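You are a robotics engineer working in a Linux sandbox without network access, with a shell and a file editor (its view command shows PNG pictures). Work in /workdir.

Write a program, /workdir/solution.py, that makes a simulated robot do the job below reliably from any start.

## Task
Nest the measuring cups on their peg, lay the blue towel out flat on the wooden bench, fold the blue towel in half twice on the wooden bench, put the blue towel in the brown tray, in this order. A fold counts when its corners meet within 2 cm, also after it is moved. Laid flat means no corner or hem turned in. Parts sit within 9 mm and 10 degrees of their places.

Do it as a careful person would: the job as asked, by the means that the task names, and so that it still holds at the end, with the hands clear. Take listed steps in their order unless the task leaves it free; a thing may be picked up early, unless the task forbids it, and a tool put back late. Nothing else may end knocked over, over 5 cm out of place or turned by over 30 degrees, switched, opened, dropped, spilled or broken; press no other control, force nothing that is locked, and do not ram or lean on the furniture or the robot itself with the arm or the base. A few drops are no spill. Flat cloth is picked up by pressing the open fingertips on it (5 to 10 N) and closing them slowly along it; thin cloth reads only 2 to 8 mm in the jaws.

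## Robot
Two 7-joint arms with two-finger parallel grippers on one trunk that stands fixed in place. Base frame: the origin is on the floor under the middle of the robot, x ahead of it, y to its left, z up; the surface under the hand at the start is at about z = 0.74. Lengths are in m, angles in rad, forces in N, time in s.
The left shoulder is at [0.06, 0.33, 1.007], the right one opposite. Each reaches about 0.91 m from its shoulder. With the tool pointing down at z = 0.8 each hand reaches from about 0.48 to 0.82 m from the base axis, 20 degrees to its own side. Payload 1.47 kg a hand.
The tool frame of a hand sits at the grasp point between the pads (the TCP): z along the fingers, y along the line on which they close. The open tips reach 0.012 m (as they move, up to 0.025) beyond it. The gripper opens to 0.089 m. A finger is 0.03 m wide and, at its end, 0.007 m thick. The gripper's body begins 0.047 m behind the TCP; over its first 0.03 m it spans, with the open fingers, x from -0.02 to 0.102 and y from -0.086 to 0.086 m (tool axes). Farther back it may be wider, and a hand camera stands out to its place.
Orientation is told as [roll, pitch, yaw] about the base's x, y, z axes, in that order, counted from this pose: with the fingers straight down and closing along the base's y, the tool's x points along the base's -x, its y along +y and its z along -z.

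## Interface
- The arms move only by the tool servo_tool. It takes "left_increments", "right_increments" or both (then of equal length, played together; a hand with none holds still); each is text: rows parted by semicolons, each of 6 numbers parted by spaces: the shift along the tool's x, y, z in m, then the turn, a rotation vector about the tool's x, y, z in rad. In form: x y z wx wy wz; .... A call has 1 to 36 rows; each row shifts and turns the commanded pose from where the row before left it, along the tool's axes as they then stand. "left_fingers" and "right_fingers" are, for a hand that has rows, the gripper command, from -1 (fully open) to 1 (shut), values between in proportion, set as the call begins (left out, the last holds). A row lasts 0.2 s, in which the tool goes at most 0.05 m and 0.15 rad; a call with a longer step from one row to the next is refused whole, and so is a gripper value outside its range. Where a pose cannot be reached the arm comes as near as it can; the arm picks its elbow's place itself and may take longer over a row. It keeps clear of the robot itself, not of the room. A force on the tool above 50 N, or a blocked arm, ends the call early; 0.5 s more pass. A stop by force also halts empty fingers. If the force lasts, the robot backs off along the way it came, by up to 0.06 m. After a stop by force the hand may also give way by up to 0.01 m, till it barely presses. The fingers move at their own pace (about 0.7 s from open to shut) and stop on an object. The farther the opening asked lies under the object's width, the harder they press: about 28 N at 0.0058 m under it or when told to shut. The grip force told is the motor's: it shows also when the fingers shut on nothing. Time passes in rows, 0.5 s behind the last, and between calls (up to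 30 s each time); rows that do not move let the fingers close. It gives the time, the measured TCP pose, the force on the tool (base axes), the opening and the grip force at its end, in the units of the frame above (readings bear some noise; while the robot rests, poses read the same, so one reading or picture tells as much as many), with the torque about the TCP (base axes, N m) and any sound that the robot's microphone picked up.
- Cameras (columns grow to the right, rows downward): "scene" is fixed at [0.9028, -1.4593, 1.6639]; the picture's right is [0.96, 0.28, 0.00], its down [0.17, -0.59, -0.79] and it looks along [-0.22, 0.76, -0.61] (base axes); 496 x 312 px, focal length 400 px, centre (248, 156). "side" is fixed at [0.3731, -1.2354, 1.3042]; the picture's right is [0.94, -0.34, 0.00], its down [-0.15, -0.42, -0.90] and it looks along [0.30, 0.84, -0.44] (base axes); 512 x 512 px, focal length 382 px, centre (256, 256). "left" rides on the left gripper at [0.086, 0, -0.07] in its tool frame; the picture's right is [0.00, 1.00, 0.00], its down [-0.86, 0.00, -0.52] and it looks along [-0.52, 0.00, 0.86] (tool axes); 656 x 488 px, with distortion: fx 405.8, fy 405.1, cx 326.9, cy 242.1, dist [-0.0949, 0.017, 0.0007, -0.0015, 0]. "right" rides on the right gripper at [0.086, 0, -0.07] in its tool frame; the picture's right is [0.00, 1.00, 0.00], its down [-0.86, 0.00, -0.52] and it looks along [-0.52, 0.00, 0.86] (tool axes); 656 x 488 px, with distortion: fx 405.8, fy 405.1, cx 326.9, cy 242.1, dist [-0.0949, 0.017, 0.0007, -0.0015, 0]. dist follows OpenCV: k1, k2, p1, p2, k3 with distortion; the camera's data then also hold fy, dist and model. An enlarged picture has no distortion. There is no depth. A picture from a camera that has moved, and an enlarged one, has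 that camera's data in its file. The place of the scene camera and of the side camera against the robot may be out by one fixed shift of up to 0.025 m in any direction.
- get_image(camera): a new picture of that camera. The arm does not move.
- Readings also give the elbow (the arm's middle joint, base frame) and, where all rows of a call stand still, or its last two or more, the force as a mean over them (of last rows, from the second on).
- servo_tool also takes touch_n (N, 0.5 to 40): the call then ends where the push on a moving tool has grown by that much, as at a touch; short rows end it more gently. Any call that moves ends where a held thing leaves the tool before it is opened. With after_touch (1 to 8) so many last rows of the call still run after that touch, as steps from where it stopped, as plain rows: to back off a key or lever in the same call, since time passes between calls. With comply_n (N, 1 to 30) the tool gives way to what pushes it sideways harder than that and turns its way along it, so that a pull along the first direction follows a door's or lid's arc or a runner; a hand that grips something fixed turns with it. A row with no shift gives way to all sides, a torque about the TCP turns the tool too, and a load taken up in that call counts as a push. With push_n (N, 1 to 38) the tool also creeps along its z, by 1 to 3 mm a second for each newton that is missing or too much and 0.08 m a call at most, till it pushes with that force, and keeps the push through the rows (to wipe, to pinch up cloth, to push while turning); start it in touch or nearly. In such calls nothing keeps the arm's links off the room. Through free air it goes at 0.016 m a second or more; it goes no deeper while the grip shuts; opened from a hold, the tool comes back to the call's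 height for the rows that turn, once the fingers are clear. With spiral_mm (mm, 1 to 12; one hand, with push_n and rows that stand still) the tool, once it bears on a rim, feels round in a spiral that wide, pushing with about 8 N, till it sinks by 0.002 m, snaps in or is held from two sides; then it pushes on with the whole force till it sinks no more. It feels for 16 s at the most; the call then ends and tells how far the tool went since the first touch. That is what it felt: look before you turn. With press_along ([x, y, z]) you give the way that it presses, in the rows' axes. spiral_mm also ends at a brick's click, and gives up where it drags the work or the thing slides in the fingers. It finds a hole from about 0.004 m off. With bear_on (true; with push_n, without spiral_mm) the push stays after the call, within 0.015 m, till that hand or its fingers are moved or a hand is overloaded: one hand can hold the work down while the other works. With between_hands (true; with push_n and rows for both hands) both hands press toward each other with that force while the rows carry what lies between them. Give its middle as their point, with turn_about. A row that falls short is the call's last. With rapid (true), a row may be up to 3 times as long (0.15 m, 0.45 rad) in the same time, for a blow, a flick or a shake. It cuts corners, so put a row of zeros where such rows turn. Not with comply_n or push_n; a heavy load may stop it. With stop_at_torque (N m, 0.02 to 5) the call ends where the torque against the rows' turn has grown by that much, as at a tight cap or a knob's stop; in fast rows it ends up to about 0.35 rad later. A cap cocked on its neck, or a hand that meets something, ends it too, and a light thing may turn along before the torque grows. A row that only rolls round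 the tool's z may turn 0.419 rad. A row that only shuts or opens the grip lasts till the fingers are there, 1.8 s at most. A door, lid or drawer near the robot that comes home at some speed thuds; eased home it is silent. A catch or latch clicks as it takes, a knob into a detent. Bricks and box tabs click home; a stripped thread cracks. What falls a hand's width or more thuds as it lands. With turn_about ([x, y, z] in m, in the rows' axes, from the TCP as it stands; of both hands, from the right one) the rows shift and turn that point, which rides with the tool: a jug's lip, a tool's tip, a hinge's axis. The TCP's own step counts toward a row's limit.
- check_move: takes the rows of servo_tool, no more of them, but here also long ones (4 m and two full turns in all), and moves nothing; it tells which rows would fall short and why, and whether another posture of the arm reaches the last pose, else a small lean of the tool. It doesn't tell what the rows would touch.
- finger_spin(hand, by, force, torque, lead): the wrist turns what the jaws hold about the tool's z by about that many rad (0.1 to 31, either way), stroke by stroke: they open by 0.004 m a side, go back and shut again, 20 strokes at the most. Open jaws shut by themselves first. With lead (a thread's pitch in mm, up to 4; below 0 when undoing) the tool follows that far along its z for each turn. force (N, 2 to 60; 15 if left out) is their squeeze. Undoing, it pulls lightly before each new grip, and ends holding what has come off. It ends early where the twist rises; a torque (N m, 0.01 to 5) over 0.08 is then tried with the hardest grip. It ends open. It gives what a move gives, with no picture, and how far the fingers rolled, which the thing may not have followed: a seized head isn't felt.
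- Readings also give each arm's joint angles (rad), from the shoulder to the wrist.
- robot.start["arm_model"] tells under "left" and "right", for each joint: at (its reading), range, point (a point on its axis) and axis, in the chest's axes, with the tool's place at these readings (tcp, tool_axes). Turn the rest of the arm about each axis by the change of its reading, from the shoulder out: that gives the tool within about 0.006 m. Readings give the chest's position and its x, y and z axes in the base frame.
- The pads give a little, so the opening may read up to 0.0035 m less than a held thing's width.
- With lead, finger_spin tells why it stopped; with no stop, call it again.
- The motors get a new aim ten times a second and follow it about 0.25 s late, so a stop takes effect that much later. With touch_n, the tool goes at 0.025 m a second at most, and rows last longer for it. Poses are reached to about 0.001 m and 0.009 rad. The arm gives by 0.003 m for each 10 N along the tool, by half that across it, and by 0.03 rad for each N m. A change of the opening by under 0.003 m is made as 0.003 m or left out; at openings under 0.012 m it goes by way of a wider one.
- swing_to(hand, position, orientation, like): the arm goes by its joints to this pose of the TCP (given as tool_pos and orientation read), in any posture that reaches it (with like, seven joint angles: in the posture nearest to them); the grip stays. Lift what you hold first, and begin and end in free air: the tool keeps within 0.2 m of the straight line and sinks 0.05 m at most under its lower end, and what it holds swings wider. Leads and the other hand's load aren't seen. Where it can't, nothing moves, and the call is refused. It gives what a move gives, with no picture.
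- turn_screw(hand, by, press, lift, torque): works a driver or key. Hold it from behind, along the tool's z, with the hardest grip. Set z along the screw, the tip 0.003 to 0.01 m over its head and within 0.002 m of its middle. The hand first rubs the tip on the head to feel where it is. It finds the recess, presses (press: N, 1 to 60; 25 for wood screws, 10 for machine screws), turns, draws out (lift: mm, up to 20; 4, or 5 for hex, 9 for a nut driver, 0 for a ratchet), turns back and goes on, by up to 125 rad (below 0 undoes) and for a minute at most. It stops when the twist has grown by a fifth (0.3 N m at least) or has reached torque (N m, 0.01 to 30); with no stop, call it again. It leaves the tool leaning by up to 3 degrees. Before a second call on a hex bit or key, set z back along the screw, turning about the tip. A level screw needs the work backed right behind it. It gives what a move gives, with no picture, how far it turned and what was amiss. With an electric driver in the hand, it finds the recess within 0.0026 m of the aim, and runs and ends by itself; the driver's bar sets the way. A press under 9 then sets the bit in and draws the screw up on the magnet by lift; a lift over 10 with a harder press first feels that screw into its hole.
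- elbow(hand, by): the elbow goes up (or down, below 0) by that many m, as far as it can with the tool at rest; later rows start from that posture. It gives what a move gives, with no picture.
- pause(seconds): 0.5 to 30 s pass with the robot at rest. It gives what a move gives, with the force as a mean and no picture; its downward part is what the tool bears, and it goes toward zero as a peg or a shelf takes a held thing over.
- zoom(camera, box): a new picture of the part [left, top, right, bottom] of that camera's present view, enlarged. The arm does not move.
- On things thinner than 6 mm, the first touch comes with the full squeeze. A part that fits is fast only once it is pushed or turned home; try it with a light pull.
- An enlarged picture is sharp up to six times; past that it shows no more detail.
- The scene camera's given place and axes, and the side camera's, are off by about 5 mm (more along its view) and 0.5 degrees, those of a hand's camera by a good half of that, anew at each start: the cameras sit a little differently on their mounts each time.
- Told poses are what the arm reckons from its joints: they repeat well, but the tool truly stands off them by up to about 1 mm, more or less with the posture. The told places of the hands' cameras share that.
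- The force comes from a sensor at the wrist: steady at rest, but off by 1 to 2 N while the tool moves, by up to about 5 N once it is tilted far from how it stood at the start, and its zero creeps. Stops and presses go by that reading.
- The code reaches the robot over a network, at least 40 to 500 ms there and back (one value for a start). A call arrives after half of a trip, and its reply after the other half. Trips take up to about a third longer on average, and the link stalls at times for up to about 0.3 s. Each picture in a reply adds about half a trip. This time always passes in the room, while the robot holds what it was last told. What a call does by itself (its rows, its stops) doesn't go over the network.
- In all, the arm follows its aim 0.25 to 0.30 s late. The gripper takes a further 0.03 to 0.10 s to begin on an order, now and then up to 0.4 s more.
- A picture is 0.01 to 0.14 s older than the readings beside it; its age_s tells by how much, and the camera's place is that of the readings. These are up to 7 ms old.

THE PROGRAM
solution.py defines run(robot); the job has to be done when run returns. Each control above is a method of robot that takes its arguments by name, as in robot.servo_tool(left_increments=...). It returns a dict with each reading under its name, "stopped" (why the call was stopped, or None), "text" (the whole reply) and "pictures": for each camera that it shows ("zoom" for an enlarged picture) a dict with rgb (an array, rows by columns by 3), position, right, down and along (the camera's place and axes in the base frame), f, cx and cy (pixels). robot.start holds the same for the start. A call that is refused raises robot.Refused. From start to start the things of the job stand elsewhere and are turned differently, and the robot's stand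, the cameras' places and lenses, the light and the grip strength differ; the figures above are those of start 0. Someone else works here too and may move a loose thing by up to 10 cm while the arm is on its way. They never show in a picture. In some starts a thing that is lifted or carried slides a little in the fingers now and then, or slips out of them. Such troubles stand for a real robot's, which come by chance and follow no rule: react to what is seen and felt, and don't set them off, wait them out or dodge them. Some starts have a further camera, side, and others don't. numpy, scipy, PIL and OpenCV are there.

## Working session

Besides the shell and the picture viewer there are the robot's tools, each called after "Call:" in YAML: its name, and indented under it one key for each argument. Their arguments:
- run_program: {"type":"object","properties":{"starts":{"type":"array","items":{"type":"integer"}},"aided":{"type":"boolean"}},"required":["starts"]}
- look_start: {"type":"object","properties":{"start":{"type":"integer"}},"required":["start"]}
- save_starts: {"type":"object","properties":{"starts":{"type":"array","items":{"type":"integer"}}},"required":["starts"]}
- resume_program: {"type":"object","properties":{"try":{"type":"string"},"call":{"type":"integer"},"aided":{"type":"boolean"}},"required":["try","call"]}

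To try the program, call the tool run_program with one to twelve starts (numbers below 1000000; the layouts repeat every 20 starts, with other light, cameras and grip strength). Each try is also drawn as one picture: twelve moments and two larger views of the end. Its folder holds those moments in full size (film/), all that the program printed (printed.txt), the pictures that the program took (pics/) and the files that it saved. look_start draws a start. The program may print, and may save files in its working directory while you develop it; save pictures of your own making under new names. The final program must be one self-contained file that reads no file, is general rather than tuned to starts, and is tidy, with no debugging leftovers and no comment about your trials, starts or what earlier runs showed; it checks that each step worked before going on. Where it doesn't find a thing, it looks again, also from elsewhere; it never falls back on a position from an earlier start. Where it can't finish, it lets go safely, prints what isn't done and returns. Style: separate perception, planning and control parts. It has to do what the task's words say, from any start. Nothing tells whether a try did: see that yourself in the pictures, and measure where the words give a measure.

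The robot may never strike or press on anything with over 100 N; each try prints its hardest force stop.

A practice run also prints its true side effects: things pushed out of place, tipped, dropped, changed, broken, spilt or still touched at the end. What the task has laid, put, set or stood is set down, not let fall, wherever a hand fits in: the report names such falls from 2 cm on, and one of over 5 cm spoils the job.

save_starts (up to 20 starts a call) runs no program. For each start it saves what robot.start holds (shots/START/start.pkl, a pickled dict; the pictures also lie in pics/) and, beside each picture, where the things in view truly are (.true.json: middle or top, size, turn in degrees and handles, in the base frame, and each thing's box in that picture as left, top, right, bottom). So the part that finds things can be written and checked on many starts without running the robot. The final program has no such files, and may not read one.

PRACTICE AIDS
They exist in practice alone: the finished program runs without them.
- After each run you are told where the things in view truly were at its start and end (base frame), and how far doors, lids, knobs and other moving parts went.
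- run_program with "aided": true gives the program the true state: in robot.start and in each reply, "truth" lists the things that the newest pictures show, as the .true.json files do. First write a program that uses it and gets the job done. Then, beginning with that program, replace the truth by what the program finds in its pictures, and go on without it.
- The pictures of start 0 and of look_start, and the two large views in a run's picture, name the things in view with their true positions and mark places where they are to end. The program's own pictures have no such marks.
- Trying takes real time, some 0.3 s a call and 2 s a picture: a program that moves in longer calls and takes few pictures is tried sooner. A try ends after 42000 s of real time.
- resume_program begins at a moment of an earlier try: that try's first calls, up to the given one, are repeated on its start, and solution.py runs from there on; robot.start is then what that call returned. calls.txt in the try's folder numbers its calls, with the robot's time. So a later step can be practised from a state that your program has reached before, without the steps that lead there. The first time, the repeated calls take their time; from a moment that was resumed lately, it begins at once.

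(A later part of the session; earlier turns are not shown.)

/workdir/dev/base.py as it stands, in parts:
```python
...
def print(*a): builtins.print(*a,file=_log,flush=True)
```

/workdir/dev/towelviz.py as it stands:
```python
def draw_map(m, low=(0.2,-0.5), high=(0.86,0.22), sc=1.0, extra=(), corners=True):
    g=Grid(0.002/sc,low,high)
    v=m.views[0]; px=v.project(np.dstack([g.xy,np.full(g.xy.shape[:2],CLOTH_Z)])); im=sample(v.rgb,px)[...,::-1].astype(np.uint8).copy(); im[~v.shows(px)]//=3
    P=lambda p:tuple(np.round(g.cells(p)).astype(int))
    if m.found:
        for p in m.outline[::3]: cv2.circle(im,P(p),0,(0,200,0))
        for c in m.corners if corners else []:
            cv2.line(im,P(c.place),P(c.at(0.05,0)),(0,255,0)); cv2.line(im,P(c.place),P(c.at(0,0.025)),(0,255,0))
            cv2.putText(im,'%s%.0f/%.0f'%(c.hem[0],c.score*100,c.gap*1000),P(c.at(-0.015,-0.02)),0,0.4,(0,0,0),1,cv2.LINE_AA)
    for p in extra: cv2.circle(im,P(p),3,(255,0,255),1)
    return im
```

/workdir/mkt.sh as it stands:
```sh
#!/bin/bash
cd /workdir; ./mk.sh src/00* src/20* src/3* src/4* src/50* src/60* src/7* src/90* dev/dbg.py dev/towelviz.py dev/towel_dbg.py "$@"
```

Call:
run_program:
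  starts: [0,1,2,4,5,6,7,8,9,10,13,15]
  aided: true

```text
start 0: the program crashed; ended at 21 s after 14 calls; force stops 0; side effects: none; picture: runs/031_start0/film.png
truly, at the start (base frame, m): teal measuring cup middle [0.438, 0.175, 0.784], turned -91.0 degrees; yellow measuring cup middle [0.403, 0.354, 0.772], turned -114.0 degrees; pink measuring cup middle [0.585, 0.193, 0.772], turned 179.0 degrees; orange measuring cup middle [0.678, 0.066, 0.756], turned 1.0 degrees; white measuring cup middle [0.668, 0.331, 0.772], turned 101.0 degrees; blue towel middle [0.412, -0.174, 0.765], its own corners [[0.491, -0.258, 0.741], [0.449, -0.118, 0.76], [0.411, -0.122, 0.815], [0.359, -0.29, 0.742]], 22% lying open; wooden bench top [0.665, -0.16, 0.74], turned -90.0 degrees; linen tray top [0.472, -0.551, 0.746], turned -80.0 degrees; cup board middle [0.535, 0.232, 0.746], turned -91.0 degrees
truly, at the end (base frame, m): teal measuring cup middle [0.438, 0.175, 0.784], turned -91.0 degrees; yellow measuring cup middle [0.403, 0.354, 0.772], turned -114.0 degrees; pink measuring cup middle [0.585, 0.193, 0.772], turned 179.0 degrees; orange measuring cup middle [0.678, 0.066, 0.756], turned 1.0 degrees; white measuring cup middle [0.668, 0.331, 0.772], turned 101.0 degrees; blue towel middle [0.412, -0.174, 0.765], its own corners [[0.491, -0.258, 0.741], [0.449, -0.118, 0.76], [0.411, -0.122, 0.815], [0.359, -0.29, 0.742]], 22% lying open; wooden bench top [0.665, -0.16, 0.74], turned -90.0 degrees; linen tray top [0.472, -0.551, 0.746], turned -80.0 degrees; cup board middle [0.535, 0.232, 0.746], turned -91.0 degrees; brown tray middle [0.472, -0.551, 0.757], turned -80.0 degrees
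Traceback (most recent call last):
  File "solution.py", line 2256, in run
    r, arms, eyes, hands = setup(robot, type(robot).__name__ != 'Fake')
                           ~~~~~^^^^^^^^^^^^^^^^^^^^^^^^^^^^^^^^^^^^^^^
  File "solution.py", line 2211, in setup
    arms.travel({'right': rest_pose('right')}); log('CUPS', job.run())
                                                            ~~~~~~~^^
  File "solution.py", line 1627, in run
    done = all(any(self.nest(name) for _ in range(6)) for name in INNER_CUPS)
  File "solution.py", line 1627, in <genexpr>
    done = all(any(self.nest(name) for _ in range(6)) for name in INNER_CUPS)
               ~~~^^^^^^^^^^^^^^^^^^^^^^^^^^^^^^^^^^^
  File "solution.py", line 1627, in <genexpr>
    done = all(any(self.nest(name) for _ in range(6)) for name in INNER_CUPS)
                   ~~~~~~~~~^^^^^^
  File "solution.py", line 1640, in nest
    hold = self.choose(name, handle_holds(name), self.seat(name))
  File "solution.py", line 1774, in choose
    hold = plan_hold(self.model, self.cups[name], holds, self.others(name), self.board, goal)
  File "solution.py", line 1115, in plan_hold
    for hold, drawback in holds:
                          ^^^^^
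  File "solution.py", line 1086, in handle_holds
    yield (Hold(Pose(tips - tip_reach(0.02) * axes[:, 2], axes), 2 * HANDLE_HALF),
           ~~~~^^^^^^^^^^^^^^^^^^^^^^^^^^^^^^^^^^^^^^^^^^^^^^^^^^^^^^^^^^^^^^^^^^
TypeError: Hold.__init__() missing 2 required positional arguments: 'along' and 'inward'

start 1: the program crashed; ended at 20 s after 14 calls; force stops 0; side effects: none; picture: runs/031_start1/film.png
truly, at the start (base frame, m): teal measuring cup middle [0.376, 0.245, 0.784], turned -93.0 degrees; yellow measuring cup middle [0.342, 0.414, 0.774], turned -36.0 degrees; pink measuring cup middle [0.528, 0.246, 0.772], turned -163.0 degrees; orange measuring cup middle [0.742, 0.291, 0.76], turned 142.0 degrees; white measuring cup middle [0.556, 0.413, 0.772], turned -145.0 degrees; blue towel middle [0.448, -0.02, 0.759], its own corners [[0.518, -0.128, 0.741], [0.47, 0.037, 0.741], [0.515, 0.026, 0.761], [0.332, -0.106, 0.742]], 29% lying open; wooden bench top [0.665, -0.06, 0.74], turned -90.0 degrees; linen tray top [0.459, -0.418, 0.746], turned -103.0 degrees; cup board middle [0.476, 0.299, 0.746], turned -93.0 degrees
truly, at the end (base frame, m): teal measuring cup middle [0.376, 0.245, 0.784], turned -93.0 degrees; yellow measuring cup middle [0.342, 0.414, 0.774], turned -36.0 degrees; pink measuring cup middle [0.528, 0.246, 0.772], turned -163.0 degrees; orange measuring cup middle [0.742, 0.291, 0.76], turned 142.0 degrees; white measuring cup middle [0.556, 0.413, 0.772], turned -145.0 degrees; blue towel middle [0.448, -0.02, 0.759], its own corners [[0.518, -0.128, 0.741], [0.47, 0.037, 0.741], [0.515, 0.026, 0.761], [0.332, -0.106, 0.742]], 29% lying open; wooden bench top [0.665, -0.06, 0.74], turned -90.0 degrees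; linen tray top [0.459, -0.418, 0.746], turned -103.0 degrees; cup board middle [0.476, 0.299, 0.746], turned -93.0 degrees; brown tray middle [0.459, -0.418, 0.757], turned -103.0 degrees
Traceback (most recent call last):
  File "solution.py", line 2256, in run
    r, arms, eyes, hands = setup(robot, type(robot).__name__ != 'Fake')
                           ~~~~~^^^^^^^^^^^^^^^^^^^^^^^^^^^^^^^^^^^^^^^
  File "solution.py", line 2211, in setup
    arms.travel({'right': rest_pose('right')}); log('CUPS', job.run())
                                                            ~~~~~~~^^
  File "solution.py", line 1627, in run
    done = all(any(self.nest(name) for _ in range(6)) for name in INNER_CUPS)
  File "solution.py", line 1627, in <genexpr>
    done = all(any(self.nest(name) for _ in range(6)) for name in INNER_CUPS)
               ~~~^^^^^^^^^^^^^^^^^^^^^^^^^^^^^^^^^^^
  File "solution.py", line 1627, in <genexpr>
    done = all(any(self.nest(name) for _ in range(6)) for name in INNER_CUPS)
                   ~~~~~~~~~^^^^^^
  File "solution.py", line 1640, in nest
    hold = self.choose(name, handle_holds(name), self.seat(name))
  File "solution.py", line 1774, in choose
    hold = plan_hold(self.model, self.cups[name], holds, self.others(name), self.board, goal)
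  File "solution.py", line 1115, in plan_hold
    for hold, drawback in holds:
                          ^^^^^
  File "solution.py", line 1086, in handle_holds
    yield (Hold(Pose(tips - tip_reach(0.02) * axes[:, 2], axes), 2 * HANDLE_HALF),
           ~~~~^^^^^^^^^^^^^^^^^^^^^^^^^^^^^^^^^^^^^^^^^^^^^^^^^^^^^^^^^^^^^^^^^^
TypeError: Hold.__init__() missing 2 required positional arguments: 'along' and 'inward'

start 2: the program crashed; ended at 18 s after 14 calls; force stops 0; side effects: none; picture: runs/031_start2/film.png
truly, at the start (base frame, m): teal measuring cup middle [0.344, 0.186, 0.784], turned -90.0 degrees; yellow measuring cup middle [0.354, 0.348, 0.772], turned 158.0 degrees; pink measuring cup middle [0.491, 0.205, 0.772], turned 180.0 degrees; orange measuring cup middle [0.602, 0.197, 0.772], turned 23.0 degrees; white measuring cup middle [0.57, 0.346, 0.772], turned 124.0 degrees; blue towel middle [0.403, -0.055, 0.761], its own corners [[0.498, -0.135, 0.741], [0.423, 0.003, 0.752], [0.448, -0.01, 0.762], [0.335, -0.171, 0.742]], 27% lying open; wooden bench top [0.615, -0.11, 0.74], turned -90.0 degrees; linen tray top [0.424, -0.418, 0.746], turned -94.0 degrees; cup board middle [0.441, 0.244, 0.746], turned -90.0 degrees; brown tray middle [0.424, -0.418, 0.757], turned -94.0 degrees
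truly, at the end (base frame, m): teal measuring cup middle [0.344, 0.186, 0.784], turned -90.0 degrees; yellow measuring cup middle [0.354, 0.348, 0.772], turned 158.0 degrees; pink measuring cup middle [0.491, 0.205, 0.772], turned 180.0 degrees; orange measuring cup middle [0.602, 0.197, 0.772], turned 23.0 degrees; white measuring cup middle [0.57, 0.346, 0.772], turned 124.0 degrees; blue towel middle [0.403, -0.055, 0.761], its own corners [[0.498, -0.135, 0.741], [0.423, 0.003, 0.752], [0.448, -0.01, 0.762], [0.335, -0.171, 0.742]], 27% lying open; wooden bench top [0.615, -0.11, 0.74], turned -90.0 degrees; linen tray top [0.424, -0.418, 0.746], turned -94.0 degrees; cup board middle [0.441, 0.244, 0.746], turned -90.0 degrees; brown tray middle [0.424, -0.418, 0.757], turned -94.0 degrees
Traceback (most recent call last):
  File "solution.py", line 2256, in run
    r, arms, eyes, hands = setup(robot, type(robot).__name__ != 'Fake')
                           ~~~~~^^^^^^^^^^^^^^^^^^^^^^^^^^^^^^^^^^^^^^^
  File "solution.py", line 2211, in setup
    arms.travel({'right': rest_pose('right')}); log('CUPS', job.run())
                                                            ~~~~~~~^^
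  File "solution.py", line 1627, in run
    done = all(any(self.nest(name) for _ in range(6)) for name in INNER_CUPS)
  File "solution.py", line 1627, in <genexpr>
    done = all(any(self.nest(name) for _ in range(6)) for name in INNER_CUPS)
               ~~~^^^^^^^^^^^^^^^^^^^^^^^^^^^^^^^^^^^
  File "solution.py", line 1627, in <genexpr>
    done = all(any(self.nest(name) for _ in range(6)) for name in INNER_CUPS)
                   ~~~~~~~~~^^^^^^
  File "solution.py", line 1640, in nest
    hold = self.choose(name, handle_holds(name), self.seat(name))
  File "solution.py", line 1774, in choose
    hold = plan_hold(self.model, self.cups[name], holds, self.others(name), self.board, goal)
  File "solution.py", line 1115, in plan_hold
    for hold, drawback in holds:
                          ^^^^^
  File "solution.py", line 1086, in handle_holds
    yield (Hold(Pose(tips - tip_reach(0.02) * axes[:, 2], axes), 2 * HANDLE_HALF),
           ~~~~^^^^^^^^^^^^^^^^^^^^^^^^^^^^^^^^^^^^^^^^^^^^^^^^^^^^^^^^^^^^^^^^^^
TypeError: Hold.__init__() missing 2 required positional arguments: 'along' and 'inward'

start 4: the program crashed; ended at 18 s after 14 calls; force stops 0; side effects: none; picture: runs/031_start4/film.png
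truly, at the start (base frame, m): teal measuring cup middle [0.352, 0.195, 0.784], turned -29.0 degrees; yellow measuring cup middle [0.383, 0.382, 0.772], turned 137.0 degrees; pink measuring cup middle [0.511, 0.243, 0.772], turned 173.0 degrees; orange measuring cup middle [0.641, 0.104, 0.757], turned 31.0 degrees; white measuring cup middle [0.627, 0.388, 0.772], turned 152.0 degrees; blue towel middle [0.422, -0.187, 0.761], its own corners [[0.538, -0.233, 0.743], [0.421, -0.116, 0.759], [0.437, -0.127, 0.774], [0.382, -0.307, 0.761]], 26% lying open; wooden bench top [0.615, -0.11, 0.74], turned -90.0 degrees; linen tray top [0.398, -0.419, 0.746], turned -80.0 degrees; cup board middle [0.466, 0.288, 0.746], turned -97.0 degrees; brown tray middle [0.398, -0.419, 0.757], turned -80.0 degrees
truly, at the end (base frame, m): teal measuring cup middle [0.352, 0.195, 0.784], turned -29.0 degrees; yellow measuring cup middle [0.383, 0.382, 0.772], turned 137.0 degrees; pink measuring cup middle [0.511, 0.243, 0.772], turned 173.0 degrees; orange measuring cup middle [0.641, 0.104, 0.757], turned 31.0 degrees; white measuring cup middle [0.627, 0.388, 0.772], turned 152.0 degrees; blue towel middle [0.422, -0.187, 0.761], its own corners [[0.538, -0.233, 0.743], [0.421, -0.116, 0.759], [0.437, -0.127, 0.774], [0.382, -0.307, 0.761]], 26% lying open; wooden bench top [0.615, -0.11, 0.74], turned -90.0 degrees; linen tray top [0.398, -0.419, 0.746], turned -80.0 degrees; cup board middle [0.466, 0.288, 0.746], turned -97.0 degrees; brown tray middle [0.398, -0.419, 0.757], turned -80.0 degrees
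Traceback (most recent call last):
  File "solution.py", line 2256, in run
    r, arms, eyes, hands = setup(robot, type(robot).__name__ != 'Fake')
                           ~~~~~^^^^^^^^^^^^^^^^^^^^^^^^^^^^^^^^^^^^^^^
  File "solution.py", line 2211, in setup
    arms.travel({'right': rest_pose('right')}); log('CUPS', job.run())
                                                            ~~~~~~~^^
  File "solution.py", line 1627, in run
    done = all(any(self.nest(name) for _ in range(6)) for name in INNER_CUPS)
  File "solution.py", line 1627, in <genexpr>
    done = all(any(self.nest(name) for _ in range(6)) for name in INNER_CUPS)
               ~~~^^^^^^^^^^^^^^^^^^^^^^^^^^^^^^^^^^^
  File "solution.py", line 1627, in <genexpr>
    done = all(any(self.nest(name) for _ in range(6)) for name in INNER_CUPS)
                   ~~~~~~~~~^^^^^^
  File "solution.py", line 1640, in nest
    hold = self.choose(name, handle_holds(name), self.seat(name))
  File "solution.py", line 1774, in choose
    hold = plan_hold(self.model, self.cups[name], holds, self.others(name), self.board, goal)
  File "solution.py", line 1115, in plan_hold
    for hold, drawback in holds:
                          ^^^^^
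  File "solution.py", line 1086, in handle_holds
    yield (Hold(Pose(tips - tip_reach(0.02) * axes[:, 2], axes), 2 * HANDLE_HALF),
           ~~~~^^^^^^^^^^^^^^^^^^^^^^^^^^^^^^^^^^^^^^^^^^^^^^^^^^^^^^^^^^^^^^^^^^
TypeError: Hold.__init__() missing 2 required positional arguments: 'along' and 'inward'

start 5: the program crashed; ended at 19 s after 14 calls; force stops 0; side effects: none; picture: runs/031_start5/film.png
truly, at the start (base frame, m): teal measuring cup middle [0.367, 0.225, 0.784], turned -28.0 degrees; yellow measuring cup middle [0.42, 0.469, 0.772], turned 180.0 degrees; pink measuring cup middle [0.514, 0.297, 0.772], turned 175.0 degrees; orange measuring cup middle [0.704, 0.246, 0.757], turned 71.0 degrees; white measuring cup middle [0.582, 0.455, 0.772], turned 111.0 degrees; blue towel middle [0.445, -0.039, 0.761], its own corners [[0.532, -0.132, 0.741], [0.459, 0.016, 0.741], [0.516, 0.082, 0.755], [0.341, -0.14, 0.741]], 29% lying open; wooden bench top [0.615, -0.06, 0.74], turned -90.0 degrees; linen tray top [0.395, -0.432, 0.746], turned -91.0 degrees; cup board middle [0.468, 0.34, 0.746], turned -95.0 degrees
truly, at the end (base frame, m): teal measuring cup middle [0.367, 0.225, 0.784], turned -28.0 degrees; yellow measuring cup middle [0.42, 0.469, 0.772], turned 180.0 degrees; pink measuring cup middle [0.514, 0.297, 0.772], turned 175.0 degrees; orange measuring cup middle [0.704, 0.246, 0.757], turned 71.0 degrees; white measuring cup middle [0.582, 0.455, 0.772], turned 111.0 degrees; blue towel middle [0.445, -0.039, 0.761], its own corners [[0.532, -0.132, 0.741], [0.459, 0.016, 0.741], [0.516, 0.082, 0.755], [0.341, -0.14, 0.741]], 29% lying open; wooden bench top [0.615, -0.06, 0.74], turned -90.0 degrees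; linen tray top [0.395, -0.432, 0.746], turned -91.0 degrees; cup board middle [0.468, 0.34, 0.746], turned -95.0 degrees; brown tray middle [0.395, -0.432, 0.757], turned -91.0 degrees
Traceback (most recent call last):
  File "solution.py", line 2256, in run
    r, arms, eyes, hands = setup(robot, type(robot).__name__ != 'Fake')
                           ~~~~~^^^^^^^^^^^^^^^^^^^^^^^^^^^^^^^^^^^^^^^
  File "solution.py", line 2211, in setup
    arms.travel({'right': rest_pose('right')}); log('CUPS', job.run())
                                                            ~~~~~~~^^
  File "solution.py", line 1627, in run
    done = all(any(self.nest(name) for _ in range(6)) for name in INNER_CUPS)
  File "solution.py", line 1627, in <genexpr>
    done = all(any(self.nest(name) for _ in range(6)) for name in INNER_CUPS)
               ~~~^^^^^^^^^^^^^^^^^^^^^^^^^^^^^^^^^^^
  File "solution.py", line 1627, in <genexpr>
    done = all(any(self.nest(name) for _ in range(6)) for name in INNER_CUPS)
                   ~~~~~~~~~^^^^^^
  File "solution.py", line 1640, in nest
    hold = self.choose(name, handle_holds(name), self.seat(name))
  File "solution.py", line 1774, in choose
    hold = plan_hold(self.model, self.cups[name], holds, self.others(name), self.board, goal)
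  File "solution.py", line 1115, in plan_hold
    for hold, drawback in holds:
                          ^^^^^
  File "solution.py", line 1086, in handle_holds
    yield (Hold(Pose(tips - tip_reach(0.02) * axes[:, 2], axes), 2 * HANDLE_HALF),
           ~~~~^^^^^^^^^^^^^^^^^^^^^^^^^^^^^^^^^^^^^^^^^^^^^^^^^^^^^^^^^^^^^^^^^^
TypeError: Hold.__init__() missing 2 required positional arguments: 'along' and 'inward'

start 6: the program crashed; ended at 20 s after 14 calls; force stops 0; side effects: none; picture: runs/031_start6/film.png
truly, at the start (base frame, m): teal measuring cup middle [0.335, 0.226, 0.784], turned -100.0 degrees; yellow measuring cup middle [0.357, 0.465, 0.764], turned 147.0 degrees; pink measuring cup middle [0.498, 0.286, 0.772], turned -178.0 degrees; orange measuring cup middle [0.682, 0.187, 0.757], turned 66.0 degrees; white measuring cup middle [0.595, 0.387, 0.772], turned -168.0 degrees; blue towel middle [0.435, -0.12, 0.762], its own corners [[0.552, -0.184, 0.741], [0.424, -0.073, 0.741], [0.46, -0.072, 0.774], [0.405, -0.251, 0.742]], 26% lying open; wooden bench top [0.615, -0.06, 0.74], turned -90.0 degrees; linen tray top [0.428, -0.435, 0.746], turned -88.0 degrees; cup board middle [0.447, 0.323, 0.746], turned -88.0 degrees
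truly, at the end (base frame, m): teal measuring cup middle [0.335, 0.226, 0.784], turned -100.0 degrees; yellow measuring cup middle [0.357, 0.465, 0.764], turned 147.0 degrees; pink measuring cup middle [0.498, 0.286, 0.772], turned -178.0 degrees; orange measuring cup middle [0.682, 0.187, 0.757], turned 66.0 degrees; white measuring cup middle [0.595, 0.387, 0.772], turned -168.0 degrees; blue towel middle [0.435, -0.12, 0.762], its own corners [[0.552, -0.184, 0.741], [0.424, -0.073, 0.741], [0.46, -0.072, 0.774], [0.405, -0.251, 0.742]], 26% lying open; wooden bench top [0.615, -0.06, 0.74], turned -90.0 degrees; linen tray top [0.428, -0.435, 0.746], turned -88.0 degrees; cup board middle [0.447, 0.323, 0.746], turned -88.0 degrees; brown tray middle [0.428, -0.435, 0.757], turned -88.0 degrees
Traceback (most recent call last):
  File "solution.py", line 2256, in run
    r, arms, eyes, hands = setup(robot, type(robot).__name__ != 'Fake')
                           ~~~~~^^^^^^^^^^^^^^^^^^^^^^^^^^^^^^^^^^^^^^^
  File "solution.py", line 2211, in setup
    arms.travel({'right': rest_pose('right')}); log('CUPS', job.run())
                                                            ~~~~~~~^^
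  File "solution.py", line 1627, in run
    done = all(any(self.nest(name) for _ in range(6)) for name in INNER_CUPS)
  File "solution.py", line 1627, in <genexpr>
    done = all(any(self.nest(name) for _ in range(6)) for name in INNER_CUPS)
               ~~~^^^^^^^^^^^^^^^^^^^^^^^^^^^^^^^^^^^
  File "solution.py", line 1627, in <genexpr>
    done = all(any(self.nest(name) for _ in range(6)) for name in INNER_CUPS)
                   ~~~~~~~~~^^^^^^
  File "solution.py", line 1640, in nest
    hold = self.choose(name, handle_holds(name), self.seat(name))
  File "solution.py", line 1774, in choose
    hold = plan_hold(self.model, self.cups[name], holds, self.others(name), self.board, goal)
  File "solution.py", line 1115, in plan_hold
    for hold, drawback in holds:
                          ^^^^^
  File "solution.py", line 1086, in handle_holds
    yield (Hold(Pose(tips - tip_reach(0.02) * axes[:, 2], axes), 2 * HANDLE_HALF),
           ~~~~^^^^^^^^^^^^^^^^^^^^^^^^^^^^^^^^^^^^^^^^^^^^^^^^^^^^^^^^^^^^^^^^^^
TypeError: Hold.__init__() missing 2 required positional arguments: 'along' and 'inward'

start 7: the program crashed; ended at 21 s after 14 calls; force stops 0; side effects: none; picture: runs/031_start7/film.png
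truly, at the start (base frame, m): teal measuring cup middle [0.349, 0.186, 0.784], turned -88.0 degrees; yellow measuring cup middle [0.309, 0.345, 0.772], turned 79.0 degrees; pink measuring cup middle [0.495, 0.211, 0.772], turned -178.0 degrees; orange measuring cup middle [0.645, 0.115, 0.765], turned -14.0 degrees; white measuring cup middle [0.565, 0.345, 0.772], turned 81.0 degrees; blue towel middle [0.412, -0.042, 0.763], its own corners [[0.502, -0.13, 0.741], [0.436, 0.02, 0.756], [0.459, 0.0, 0.789], [0.355, -0.161, 0.741]], 24% lying open; wooden bench top [0.615, -0.11, 0.74], turned -90.0 degrees; linen tray top [0.434, -0.468, 0.746], turned -91.0 degrees; cup board middle [0.443, 0.248, 0.746], turned -88.0 degrees
truly, at the end (base frame, m): teal measuring cup middle [0.349, 0.186, 0.784], turned -88.0 degrees; yellow measuring cup middle [0.309, 0.345, 0.772], turned 79.0 degrees; pink measuring cup middle [0.495, 0.211, 0.772], turned -178.0 degrees; orange measuring cup middle [0.645, 0.115, 0.765], turned -14.0 degrees; white measuring cup middle [0.565, 0.345, 0.772], turned 81.0 degrees; blue towel middle [0.412, -0.042, 0.763], its own corners [[0.502, -0.13, 0.741], [0.436, 0.02, 0.756], [0.459, 0.0, 0.789], [0.355, -0.161, 0.741]], 24% lying open; wooden bench top [0.615, -0.11, 0.74], turned -90.0 degrees; linen tray top [0.434, -0.468, 0.746], turned -91.0 degrees; cup board middle [0.443, 0.248, 0.746], turned -88.0 degrees; brown tray middle [0.434, -0.468, 0.757], turned -91.0 degrees
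Traceback (most recent call last):
  File "solution.py", line 2256, in run
    r, arms, eyes, hands = setup(robot, type(robot).__name__ != 'Fake')
                           ~~~~~^^^^^^^^^^^^^^^^^^^^^^^^^^^^^^^^^^^^^^^
  File "solution.py", line 2211, in setup
    arms.travel({'right': rest_pose('right')}); log('CUPS', job.run())
                                                            ~~~~~~~^^
  File "solution.py", line 1627, in run
    done = all(any(self.nest(name) for _ in range(6)) for name in INNER_CUPS)
  File "solution.py", line 1627, in <genexpr>
    done = all(any(self.nest(name) for _ in range(6)) for name in INNER_CUPS)
               ~~~^^^^^^^^^^^^^^^^^^^^^^^^^^^^^^^^^^^
  File "solution.py", line 1627, in <genexpr>
    done = all(any(self.nest(name) for _ in range(6)) for name in INNER_CUPS)
                   ~~~~~~~~~^^^^^^
  File "solution.py", line 1640, in nest
    hold = self.choose(name, handle_holds(name), self.seat(name))
  File "solution.py", line 1774, in choose
    hold = plan_hold(self.model, self.cups[name], holds, self.others(name), self.board, goal)
  File "solution.py", line 1115, in plan_hold
    for hold, drawback in holds:
                          ^^^^^
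  File "solution.py", line 1086, in handle_holds
    yield (Hold(Pose(tips - tip_reach(0.02) * axes[:, 2], axes), 2 * HANDLE_HALF),
           ~~~~^^^^^^^^^^^^^^^^^^^^^^^^^^^^^^^^^^^^^^^^^^^^^^^^^^^^^^^^^^^^^^^^^^
TypeError: Hold.__init__() missing 2 required positional arguments: 'along' and 'inward'

start 8: the program crashed; ended at 18 s after 14 calls; force stops 0; side effects: none; picture: runs/031_start8/film.png
truly, at the start (base frame, m): teal measuring cup middle [0.386, 0.244, 0.784], turned -91.0 degrees; yellow measuring cup middle [0.339, 0.402, 0.772], turned 115.0 degrees; pink measuring cup middle [0.518, 0.217, 0.772], turned 180.0 degrees; orange measuring cup middle [0.74, 0.286, 0.76], turned 86.0 degrees; white measuring cup middle [0.579, 0.368, 0.772], turned 114.0 degrees; blue towel middle [0.522, -0.045, 0.761], its own corners [[0.639, -0.107, 0.741], [0.522, 0.0, 0.741], [0.564, 0.016, 0.757], [0.427, -0.172, 0.742]], 30% lying open; wooden bench top [0.665, -0.06, 0.74], turned -90.0 degrees; linen tray top [0.459, -0.446, 0.746], turned -95.0 degrees; cup board middle [0.483, 0.301, 0.746], turned -91.0 degrees
truly, at the end (base frame, m): teal measuring cup middle [0.386, 0.244, 0.784], turned -91.0 degrees; yellow measuring cup middle [0.339, 0.402, 0.772], turned 115.0 degrees; pink measuring cup middle [0.518, 0.217, 0.772], turned 180.0 degrees; orange measuring cup middle [0.74, 0.286, 0.76], turned 86.0 degrees; white measuring cup middle [0.579, 0.368, 0.772], turned 114.0 degrees; blue towel middle [0.522, -0.045, 0.761], its own corners [[0.639, -0.107, 0.741], [0.522, 0.0, 0.741], [0.564, 0.016, 0.757], [0.427, -0.172, 0.742]], 30% lying open; wooden bench top [0.665, -0.06, 0.74], turned -90.0 degrees; linen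 tray top [0.459, -0.446, 0.746], turned -95.0 degrees; cup board middle [0.483, 0.301, 0.746], turned -91.0 degrees; brown tray middle [0.459, -0.446, 0.757], turned -95.0 degrees
Traceback (most recent call last):
  File "solution.py", line 2256, in run
    r, arms, eyes, hands = setup(robot, type(robot).__name__ != 'Fake')
                           ~~~~~^^^^^^^^^^^^^^^^^^^^^^^^^^^^^^^^^^^^^^^
  File "solution.py", line 2211, in setup
    arms.travel({'right': rest_pose('right')}); log('CUPS', job.run())
                                                            ~~~~~~~^^
  File "solution.py", line 1627, in run
    done = all(any(self.nest(name) for _ in range(6)) for name in INNER_CUPS)
  File "solution.py", line 1627, in <genexpr>
    done = all(any(self.nest(name) for _ in range(6)) for name in INNER_CUPS)
               ~~~^^^^^^^^^^^^^^^^^^^^^^^^^^^^^^^^^^^
  File "solution.py", line 1627, in <genexpr>
    done = all(any(self.nest(name) for _ in range(6)) for name in INNER_CUPS)
                   ~~~~~~~~~^^^^^^
  File "solution.py", line 1640, in nest
    hold = self.choose(name, handle_holds(name), self.seat(name))
  File "solution.py", line 1774, in choose
    hold = plan_hold(self.model, self.cups[name], holds, self.others(name), self.board, goal)
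  File "solution.py", line 1115, in plan_hold
    for hold, drawback in holds:
                          ^^^^^
  File "solution.py", line 1086, in handle_holds
    yield (Hold(Pose(tips - tip_reach(0.02) * axes[:, 2], axes), 2 * HANDLE_HALF),
           ~~~~^^^^^^^^^^^^^^^^^^^^^^^^^^^^^^^^^^^^^^^^^^^^^^^^^^^^^^^^^^^^^^^^^^
TypeError: Hold.__init__() missing 2 required positional arguments: 'along' and 'inward'

start 9: the program crashed; ended at 21 s after 14 calls; force stops 0; side effects: none; picture: runs/031_start9/film.png
truly, at the start (base frame, m): teal measuring cup middle [0.313, 0.208, 0.784], turned -72.0 degrees; yellow measuring cup middle [0.353, 0.383, 0.772], turned -106.0 degrees; pink measuring cup middle [0.5, 0.227, 0.772], turned 177.0 degrees; orange measuring cup middle [0.645, 0.184, 0.772], turned 65.0 degrees; white measuring cup middle [0.531, 0.425, 0.759], turned -168.0 degrees; blue towel middle [0.495, -0.078, 0.762], its own corners [[0.562, -0.194, 0.741], [0.517, -0.029, 0.741], [0.559, -0.059, 0.788], [0.37, -0.167, 0.741]], 29% lying open; wooden bench top [0.615, -0.11, 0.74], turned -90.0 degrees; linen tray top [0.407, -0.401, 0.746], turned -79.0 degrees; cup board middle [0.452, 0.268, 0.746], turned -93.0 degrees
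truly, at the end (base frame, m): teal measuring cup middle [0.313, 0.208, 0.784], turned -72.0 degrees; yellow measuring cup middle [0.353, 0.383, 0.772], turned -106.0 degrees; pink measuring cup middle [0.5, 0.227, 0.772], turned 177.0 degrees; orange measuring cup middle [0.645, 0.184, 0.772], turned 65.0 degrees; white measuring cup middle [0.531, 0.425, 0.759], turned -168.0 degrees; blue towel middle [0.495, -0.078, 0.762], its own corners [[0.562, -0.194, 0.741], [0.517, -0.029, 0.741], [0.559, -0.059, 0.788], [0.37, -0.167, 0.741]], 29% lying open; wooden bench top [0.615, -0.11, 0.74], turned -90.0 degrees; linen tray top [0.407, -0.401, 0.746], turned -79.0 degrees; cup board middle [0.452, 0.268, 0.746], turned -93.0 degrees; brown tray middle [0.407, -0.401, 0.757], turned -79.0 degrees
Traceback (most recent call last):
  File "solution.py", line 2256, in run
    r, arms, eyes, hands = setup(robot, type(robot).__name__ != 'Fake')
                           ~~~~~^^^^^^^^^^^^^^^^^^^^^^^^^^^^^^^^^^^^^^^
  File "solution.py", line 2211, in setup
    arms.travel({'right': rest_pose('right')}); log('CUPS', job.run())
                                                            ~~~~~~~^^
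  File "solution.py", line 1627, in run
    done = all(any(self.nest(name) for _ in range(6)) for name in INNER_CUPS)
  File "solution.py", line 1627, in <genexpr>
    done = all(any(self.nest(name) for _ in range(6)) for name in INNER_CUPS)
               ~~~^^^^^^^^^^^^^^^^^^^^^^^^^^^^^^^^^^^
  File "solution.py", line 1627, in <genexpr>
    done = all(any(self.nest(name) for _ in range(6)) for name in INNER_CUPS)
                   ~~~~~~~~~^^^^^^
  File "solution.py", line 1640, in nest
    hold = self.choose(name, handle_holds(name), self.seat(name))
  File "solution.py", line 1774, in choose
    hold = plan_hold(self.model, self.cups[name], holds, self.others(name), self.board, goal)
  File "solution.py", line 1115, in plan_hold
    for hold, drawback in holds:
                          ^^^^^
  File "solution.py", line 1086, in handle_holds
    yield (Hold(Pose(tips - tip_reach(0.02) * axes[:, 2], axes), 2 * HANDLE_HALF),
           ~~~~^^^^^^^^^^^^^^^^^^^^^^^^^^^^^^^^^^^^^^^^^^^^^^^^^^^^^^^^^^^^^^^^^^
TypeError: Hold.__init__() missing 2 required positional arguments: 'along' and 'inward'

start 10: the program crashed; ended at 27 s after 14 calls; force stops 0; side effects: none; picture: runs/031_start10/film.png
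truly, at the start (base frame, m): teal measuring cup middle [0.348, 0.191, 0.784], turned 13.0 degrees; yellow measuring cup middle [0.253, 0.378, 0.772], turned -159.0 degrees; pink measuring cup middle [0.49, 0.241, 0.772], turned -178.0 degrees; orange measuring cup middle [0.651, 0.224, 0.762], turned 150.0 degrees; white measuring cup middle [0.445, 0.413, 0.772], turned 175.0 degrees; blue towel middle [0.452, -0.117, 0.761], its own corners [[0.57, -0.157, 0.741], [0.447, -0.048, 0.748], [0.479, -0.055, 0.776], [0.416, -0.251, 0.742]], 26% lying open; wooden bench top [0.615, -0.11, 0.74], turned -90.0 degrees; linen tray top [0.425, -0.451, 0.746], turned -79.0 degrees; cup board middle [0.439, 0.279, 0.746], turned -88.0 degrees; brown tray middle [0.425, -0.451, 0.757], turned -79.0 degrees
truly, at the end (base frame, m): teal measuring cup middle [0.348, 0.191, 0.784], turned 13.0 degrees; yellow measuring cup middle [0.253, 0.378, 0.772], turned -159.0 degrees; pink measuring cup middle [0.49, 0.241, 0.772], turned -178.0 degrees; orange measuring cup middle [0.651, 0.224, 0.762], turned 150.0 degrees; white measuring cup middle [0.445, 0.413, 0.772], turned 175.0 degrees; blue towel middle [0.452, -0.117, 0.761], its own corners [[0.57, -0.157, 0.741], [0.447, -0.048, 0.748], [0.479, -0.055, 0.776], [0.416, -0.251, 0.742]], 26% lying open; wooden bench top [0.615, -0.11, 0.74], turned -90.0 degrees; linen tray top [0.425, -0.451, 0.746], turned -79.0 degrees; cup board middle [0.439, 0.279, 0.746], turned -88.0 degrees; brown tray middle [0.425, -0.451, 0.757], turned -79.0 degrees
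Traceback (most recent call last):
  File "solution.py", line 2256, in run
    r, arms, eyes, hands = setup(robot, type(robot).__name__ != 'Fake')
                           ~~~~~^^^^^^^^^^^^^^^^^^^^^^^^^^^^^^^^^^^^^^^
  File "solution.py", line 2211, in setup
    arms.travel({'right': rest_pose('right')}); log('CUPS', job.run())
                                                            ~~~~~~~^^
  File "solution.py", line 1627, in run
    done = all(any(self.nest(name) for _ in range(6)) for name in INNER_CUPS)
  File "solution.py", line 1627, in <genexpr>
    done = all(any(self.nest(name) for _ in range(6)) for name in INNER_CUPS)
               ~~~^^^^^^^^^^^^^^^^^^^^^^^^^^^^^^^^^^^
  File "solution.py", line 1627, in <genexpr>
    done = all(any(self.nest(name) for _ in range(6)) for name in INNER_CUPS)
                   ~~~~~~~~~^^^^^^
  File "solution.py", line 1640, in nest
    hold = self.choose(name, handle_holds(name), self.seat(name))
  File "solution.py", line 1774, in choose
    hold = plan_hold(self.model, self.cups[name], holds, self.others(name), self.board, goal)
  File "solution.py", line 1115, in plan_hold
    for hold, drawback in holds:
                          ^^^^^
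  File "solution.py", line 1086, in handle_holds
    yield (Hold(Pose(tips - tip_reach(0.02) * axes[:, 2], axes), 2 * HANDLE_HALF),
           ~~~~^^^^^^^^^^^^^^^^^^^^^^^^^^^^^^^^^^^^^^^^^^^^^^^^^^^^^^^^^^^^^^^^^^
TypeError: Hold.__init__() missing 2 required positional arguments: 'along' and 'inward'

start 13: the program crashed; ended at 24 s after 14 calls; force stops 0; side effects: none; picture: runs/031_start13/film.png
truly, at the start (base frame, m): teal measuring cup middle [0.373, 0.189, 0.784], turned -83.0 degrees; yellow measuring cup middle [0.336, 0.376, 0.772], turned -141.0 degrees; pink measuring cup middle [0.505, 0.226, 0.772], turned -173.0 degrees; orange measuring cup middle [0.685, 0.183, 0.76], turned 51.0 degrees; white measuring cup middle [0.617, 0.324, 0.772], turned 81.0 degrees; blue towel middle [0.371, -0.082, 0.761], its own corners [[0.462, -0.164, 0.741], [0.386, -0.009, 0.741], [0.412, -0.04, 0.768], [0.274, -0.188, 0.741]], 25% lying open; wooden bench top [0.615, -0.11, 0.74], turned -90.0 degrees; linen tray top [0.397, -0.45, 0.746], turned -85.0 degrees; cup board middle [0.451, 0.258, 0.746], turned -83.0 degrees; brown tray middle [0.397, -0.45, 0.757], turned -85.0 degrees
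truly, at the end (base frame, m): teal measuring cup middle [0.373, 0.189, 0.784], turned -83.0 degrees; yellow measuring cup middle [0.336, 0.376, 0.772], turned -141.0 degrees; pink measuring cup middle [0.505, 0.226, 0.772], turned -173.0 degrees; orange measuring cup middle [0.685, 0.183, 0.76], turned 51.0 degrees; white measuring cup middle [0.617, 0.324, 0.772], turned 81.0 degrees; blue towel middle [0.371, -0.082, 0.761], its own corners [[0.462, -0.164, 0.741], [0.386, -0.009, 0.741], [0.412, -0.04, 0.768], [0.274, -0.188, 0.741]], 25% lying open; wooden bench top [0.615, -0.11, 0.74], turned -90.0 degrees; linen tray top [0.397, -0.45, 0.746], turned -85.0 degrees; cup board middle [0.451, 0.258, 0.746], turned -83.0 degrees; brown tray middle [0.397, -0.45, 0.757], turned -85.0 degrees
Traceback (most recent call last):
  File "solution.py", line 2256, in run
    r, arms, eyes, hands = setup(robot, type(robot).__name__ != 'Fake')
                           ~~~~~^^^^^^^^^^^^^^^^^^^^^^^^^^^^^^^^^^^^^^^
  File "solution.py", line 2211, in setup
    arms.travel({'right': rest_pose('right')}); log('CUPS', job.run())
                                                            ~~~~~~~^^
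  File "solution.py", line 1627, in run
    done = all(any(self.nest(name) for _ in range(6)) for name in INNER_CUPS)
  File "solution.py", line 1627, in <genexpr>
    done = all(any(self.nest(name) for _ in range(6)) for name in INNER_CUPS)
               ~~~^^^^^^^^^^^^^^^^^^^^^^^^^^^^^^^^^^^
  File "solution.py", line 1627, in <genexpr>
    done = all(any(self.nest(name) for _ in range(6)) for name in INNER_CUPS)
                   ~~~~~~~~~^^^^^^
  File "solution.py", line 1640, in nest
    hold = self.choose(name, handle_holds(name), self.seat(name))
  File "solution.py", line 1774, in choose
    hold = plan_hold(self.model, self.cups[name], holds, self.others(name), self.board, goal)
  File "solution.py", line 1115, in plan_hold
    for hold, drawback in holds:
                          ^^^^^
  File "solution.py", line 1086, in handle_holds
    yield (Hold(Pose(tips - tip_reach(0.02) * axes[:, 2], axes), 2 * HANDLE_HALF),
           ~~~~^^^^^^^^^^^^^^^^^^^^^^^^^^^^^^^^^^^^^^^^^^^^^^^^^^^^^^^^^^^^^^^^^^
TypeError: Hold.__init__() missing 2 required positional arguments: 'along' and 'inward'

start 15: the program crashed; ended at 24 s after 14 calls; force stops 0; side effects: none; picture: runs/031_start15/film.png
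truly, at the start (base frame, m): teal measuring cup middle [0.371, 0.283, 0.784], turned -77.0 degrees; yellow measuring cup middle [0.34, 0.459, 0.772], turned -125.0 degrees; pink measuring cup middle [0.528, 0.322, 0.772], turned -134.0 degrees; orange measuring cup middle [0.703, 0.327, 0.757], turned 111.0 degrees; white measuring cup middle [0.527, 0.509, 0.772], turned 163.0 degrees; blue towel middle [0.467, 0.046, 0.76], its own corners [[0.565, -0.033, 0.742], [0.468, 0.096, 0.741], [0.508, 0.103, 0.761], [0.375, -0.062, 0.742]], 28% lying open; wooden bench top [0.615, -0.01, 0.74], turned -90.0 degrees; linen tray top [0.401, -0.383, 0.746], turned -79.0 degrees; cup board middle [0.451, 0.362, 0.746], turned -77.0 degrees
truly, at the end (base frame, m): teal measuring cup middle [0.371, 0.283, 0.784], turned -77.0 degrees; yellow measuring cup middle [0.34, 0.459, 0.772], turned -125.0 degrees; pink measuring cup middle [0.528, 0.322, 0.772], turned -134.0 degrees; orange measuring cup middle [0.703, 0.327, 0.757], turned 111.0 degrees; white measuring cup middle [0.527, 0.509, 0.772], turned 163.0 degrees; blue towel middle [0.467, 0.046, 0.76], its own corners [[0.565, -0.033, 0.742], [0.468, 0.096, 0.741], [0.508, 0.103, 0.761], [0.375, -0.062, 0.742]], 28% lying open; wooden bench top [0.615, -0.01, 0.74], turned -90.0 degrees; linen tray top [0.401, -0.383, 0.746], turned -79.0 degrees; cup board middle [0.451, 0.362, 0.746], turned -77.0 degrees; brown tray middle [0.401, -0.383, 0.757], turned -79.0 degrees
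Traceback (most recent call last):
  File "solution.py", line 2256, in run
    r, arms, eyes, hands = setup(robot, type(robot).__name__ != 'Fake')
                           ~~~~~^^^^^^^^^^^^^^^^^^^^^^^^^^^^^^^^^^^^^^^
  File "solution.py", line 2211, in setup
    arms.travel({'right': rest_pose('right')}); log('CUPS', job.run())
                                                            ~~~~~~~^^
  File "solution.py", line 1627, in run
    done = all(any(self.nest(name) for _ in range(6)) for name in INNER_CUPS)
  File "solution.py", line 1627, in <genexpr>
    done = all(any(self.nest(name) for _ in range(6)) for name in INNER_CUPS)
               ~~~^^^^^^^^^^^^^^^^^^^^^^^^^^^^^^^^^^^
  File "solution.py", line 1627, in <genexpr>
    done = all(any(self.nest(name) for _ in range(6)) for name in INNER_CUPS)
                   ~~~~~~~~~^^^^^^
  File "solution.py", line 1640, in nest
    hold = self.choose(name, handle_holds(name), self.seat(name))
  File "solution.py", line 1774, in choose
    hold = plan_hold(self.model, self.cups[name], holds, self.others(name), self.board, goal)
  File "solution.py", line 1115, in plan_hold
    for hold, drawback in holds:
                          ^^^^^
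  File "solution.py", line 1086, in handle_holds
    yield (Hold(Pose(tips - tip_reach(0.02) * axes[:, 2], axes), 2 * HANDLE_HALF),
           ~~~~^^^^^^^^^^^^^^^^^^^^^^^^^^^^^^^^^^^^^^^^^^^^^^^^^^^^^^^^^^^^^^^^^^
TypeError: Hold.__init__() missing 2 required positional arguments: 'along' and 'inward'
```

```bash
cd /workdir && sed -i -E 's/\bHold\b/ClothHold/g' src/44* src/70* && cat mk.sh && cat > dev/dups.py <<'E'
import ast, glob, collections
names = collections.defaultdict(list)
for f in sorted(glob.glob('/workdir/src/*.py')):
    for n in ast.parse(open(f).read()).body:
        if isinstance(n, (ast.FunctionDef, ast.ClassDef)): names[n.name].append(f)
        elif isinstance(n, ast.Assign):
            for t in n.targets:
                for x in ast.walk(t):
                    if isinstance(x, ast.Name): names[x.id].append(f)
for k, v in names.items():
    if len(v) > 1: print('DUPLICATE', k, v)
E
echo 'python3 /workdir/dev/dups.py' >> mk.sh; ./mkt.sh dev/run_t4.py; grep -n "Hold" solution.py | head -30; grep -n "^def \|^class " dev/dbg.py dev/towel_dbg.py dev/towelviz.py dev/run_t4.py | awk -F'[ (:]' '{print $4}' | while read n; do grep -l "^def $n(\|^class $n\b" src/*; done
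```

```text
#!/bin/bash
cd /workdir; cat "$@" > solution.py; python3 -m py_compile solution.py && date
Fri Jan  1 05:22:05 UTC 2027
DUPLICATE plan_lift ['/workdir/src/42_plan_cups.py', '/workdir/src/44_plan_towel.py']
1070:class Hold:
1079:    """Holds on the edges of a cup's handle, each with its drawback."""
1086:                    yield (Hold(Pose(tips - tip_reach(0.02) * axes[:, 2], axes), 2 * HANDLE_HALF),
1091:    """Holds on a cup's wall, with one finger inside, each with its drawback."""
1098:            yield Hold(Pose(tips - tip_reach(width) * axes[:, 2], axes), width), 0.0
1102:    """Holds across a cup's body that slant in past its mouth, each with its drawback."""
1109:                yield Hold(Pose(tips - tip_reach(width) * axes[:, 2], axes), width), abs(abs(slant) - 0.75) + 60 * (0.01 - past)
1281:class ClothHold:
1311:    return ClothHold(place + (STYLE['side_flap'] + PINCH / 2) * way, way, along, inward, STYLE['side_flap'], depth)
1317:    return ClothHold(corner.at(STYLE['flap'] + PINCH / 2, 0.02), corner.inward, corner.along, corner.inward, STYLE['flap'], TOWEL_LENGTH)
1321:    """Holds on a traced outline, each with its drawback: the longer and straighter the way to it, the better."""
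1328:            yield 12 * max(bend - 0.008, 0.0) - distance, ClothHold(run[end] + 0.02 * inward, along, along, inward)
1349:            first = ClothHold(point + (0.02 + PINCH / 2) * way, way, along, sense * normal(along))
1728:            self.hold = Hold(cup.pose.inverse() * tool, self.hold.width)
1978:        holds = [ClothHold(point + (0.02 + PINCH / 2) * way, way, way, way) for point, way in towel.tips]
1979:        holds += [ClothHold(towel.middle, way, way, way) for way in np.eye(2)]
2050:            pair.append(Pinch(hand, ClothHold(end + self.INSET * along, normal(along), along, normal(along)), side * along, opening))
2082:        pinch = Pinch("right", ClothHold(spot, -way, way, -way), edge, 0.045, -0.22 * way, 0.002)
```

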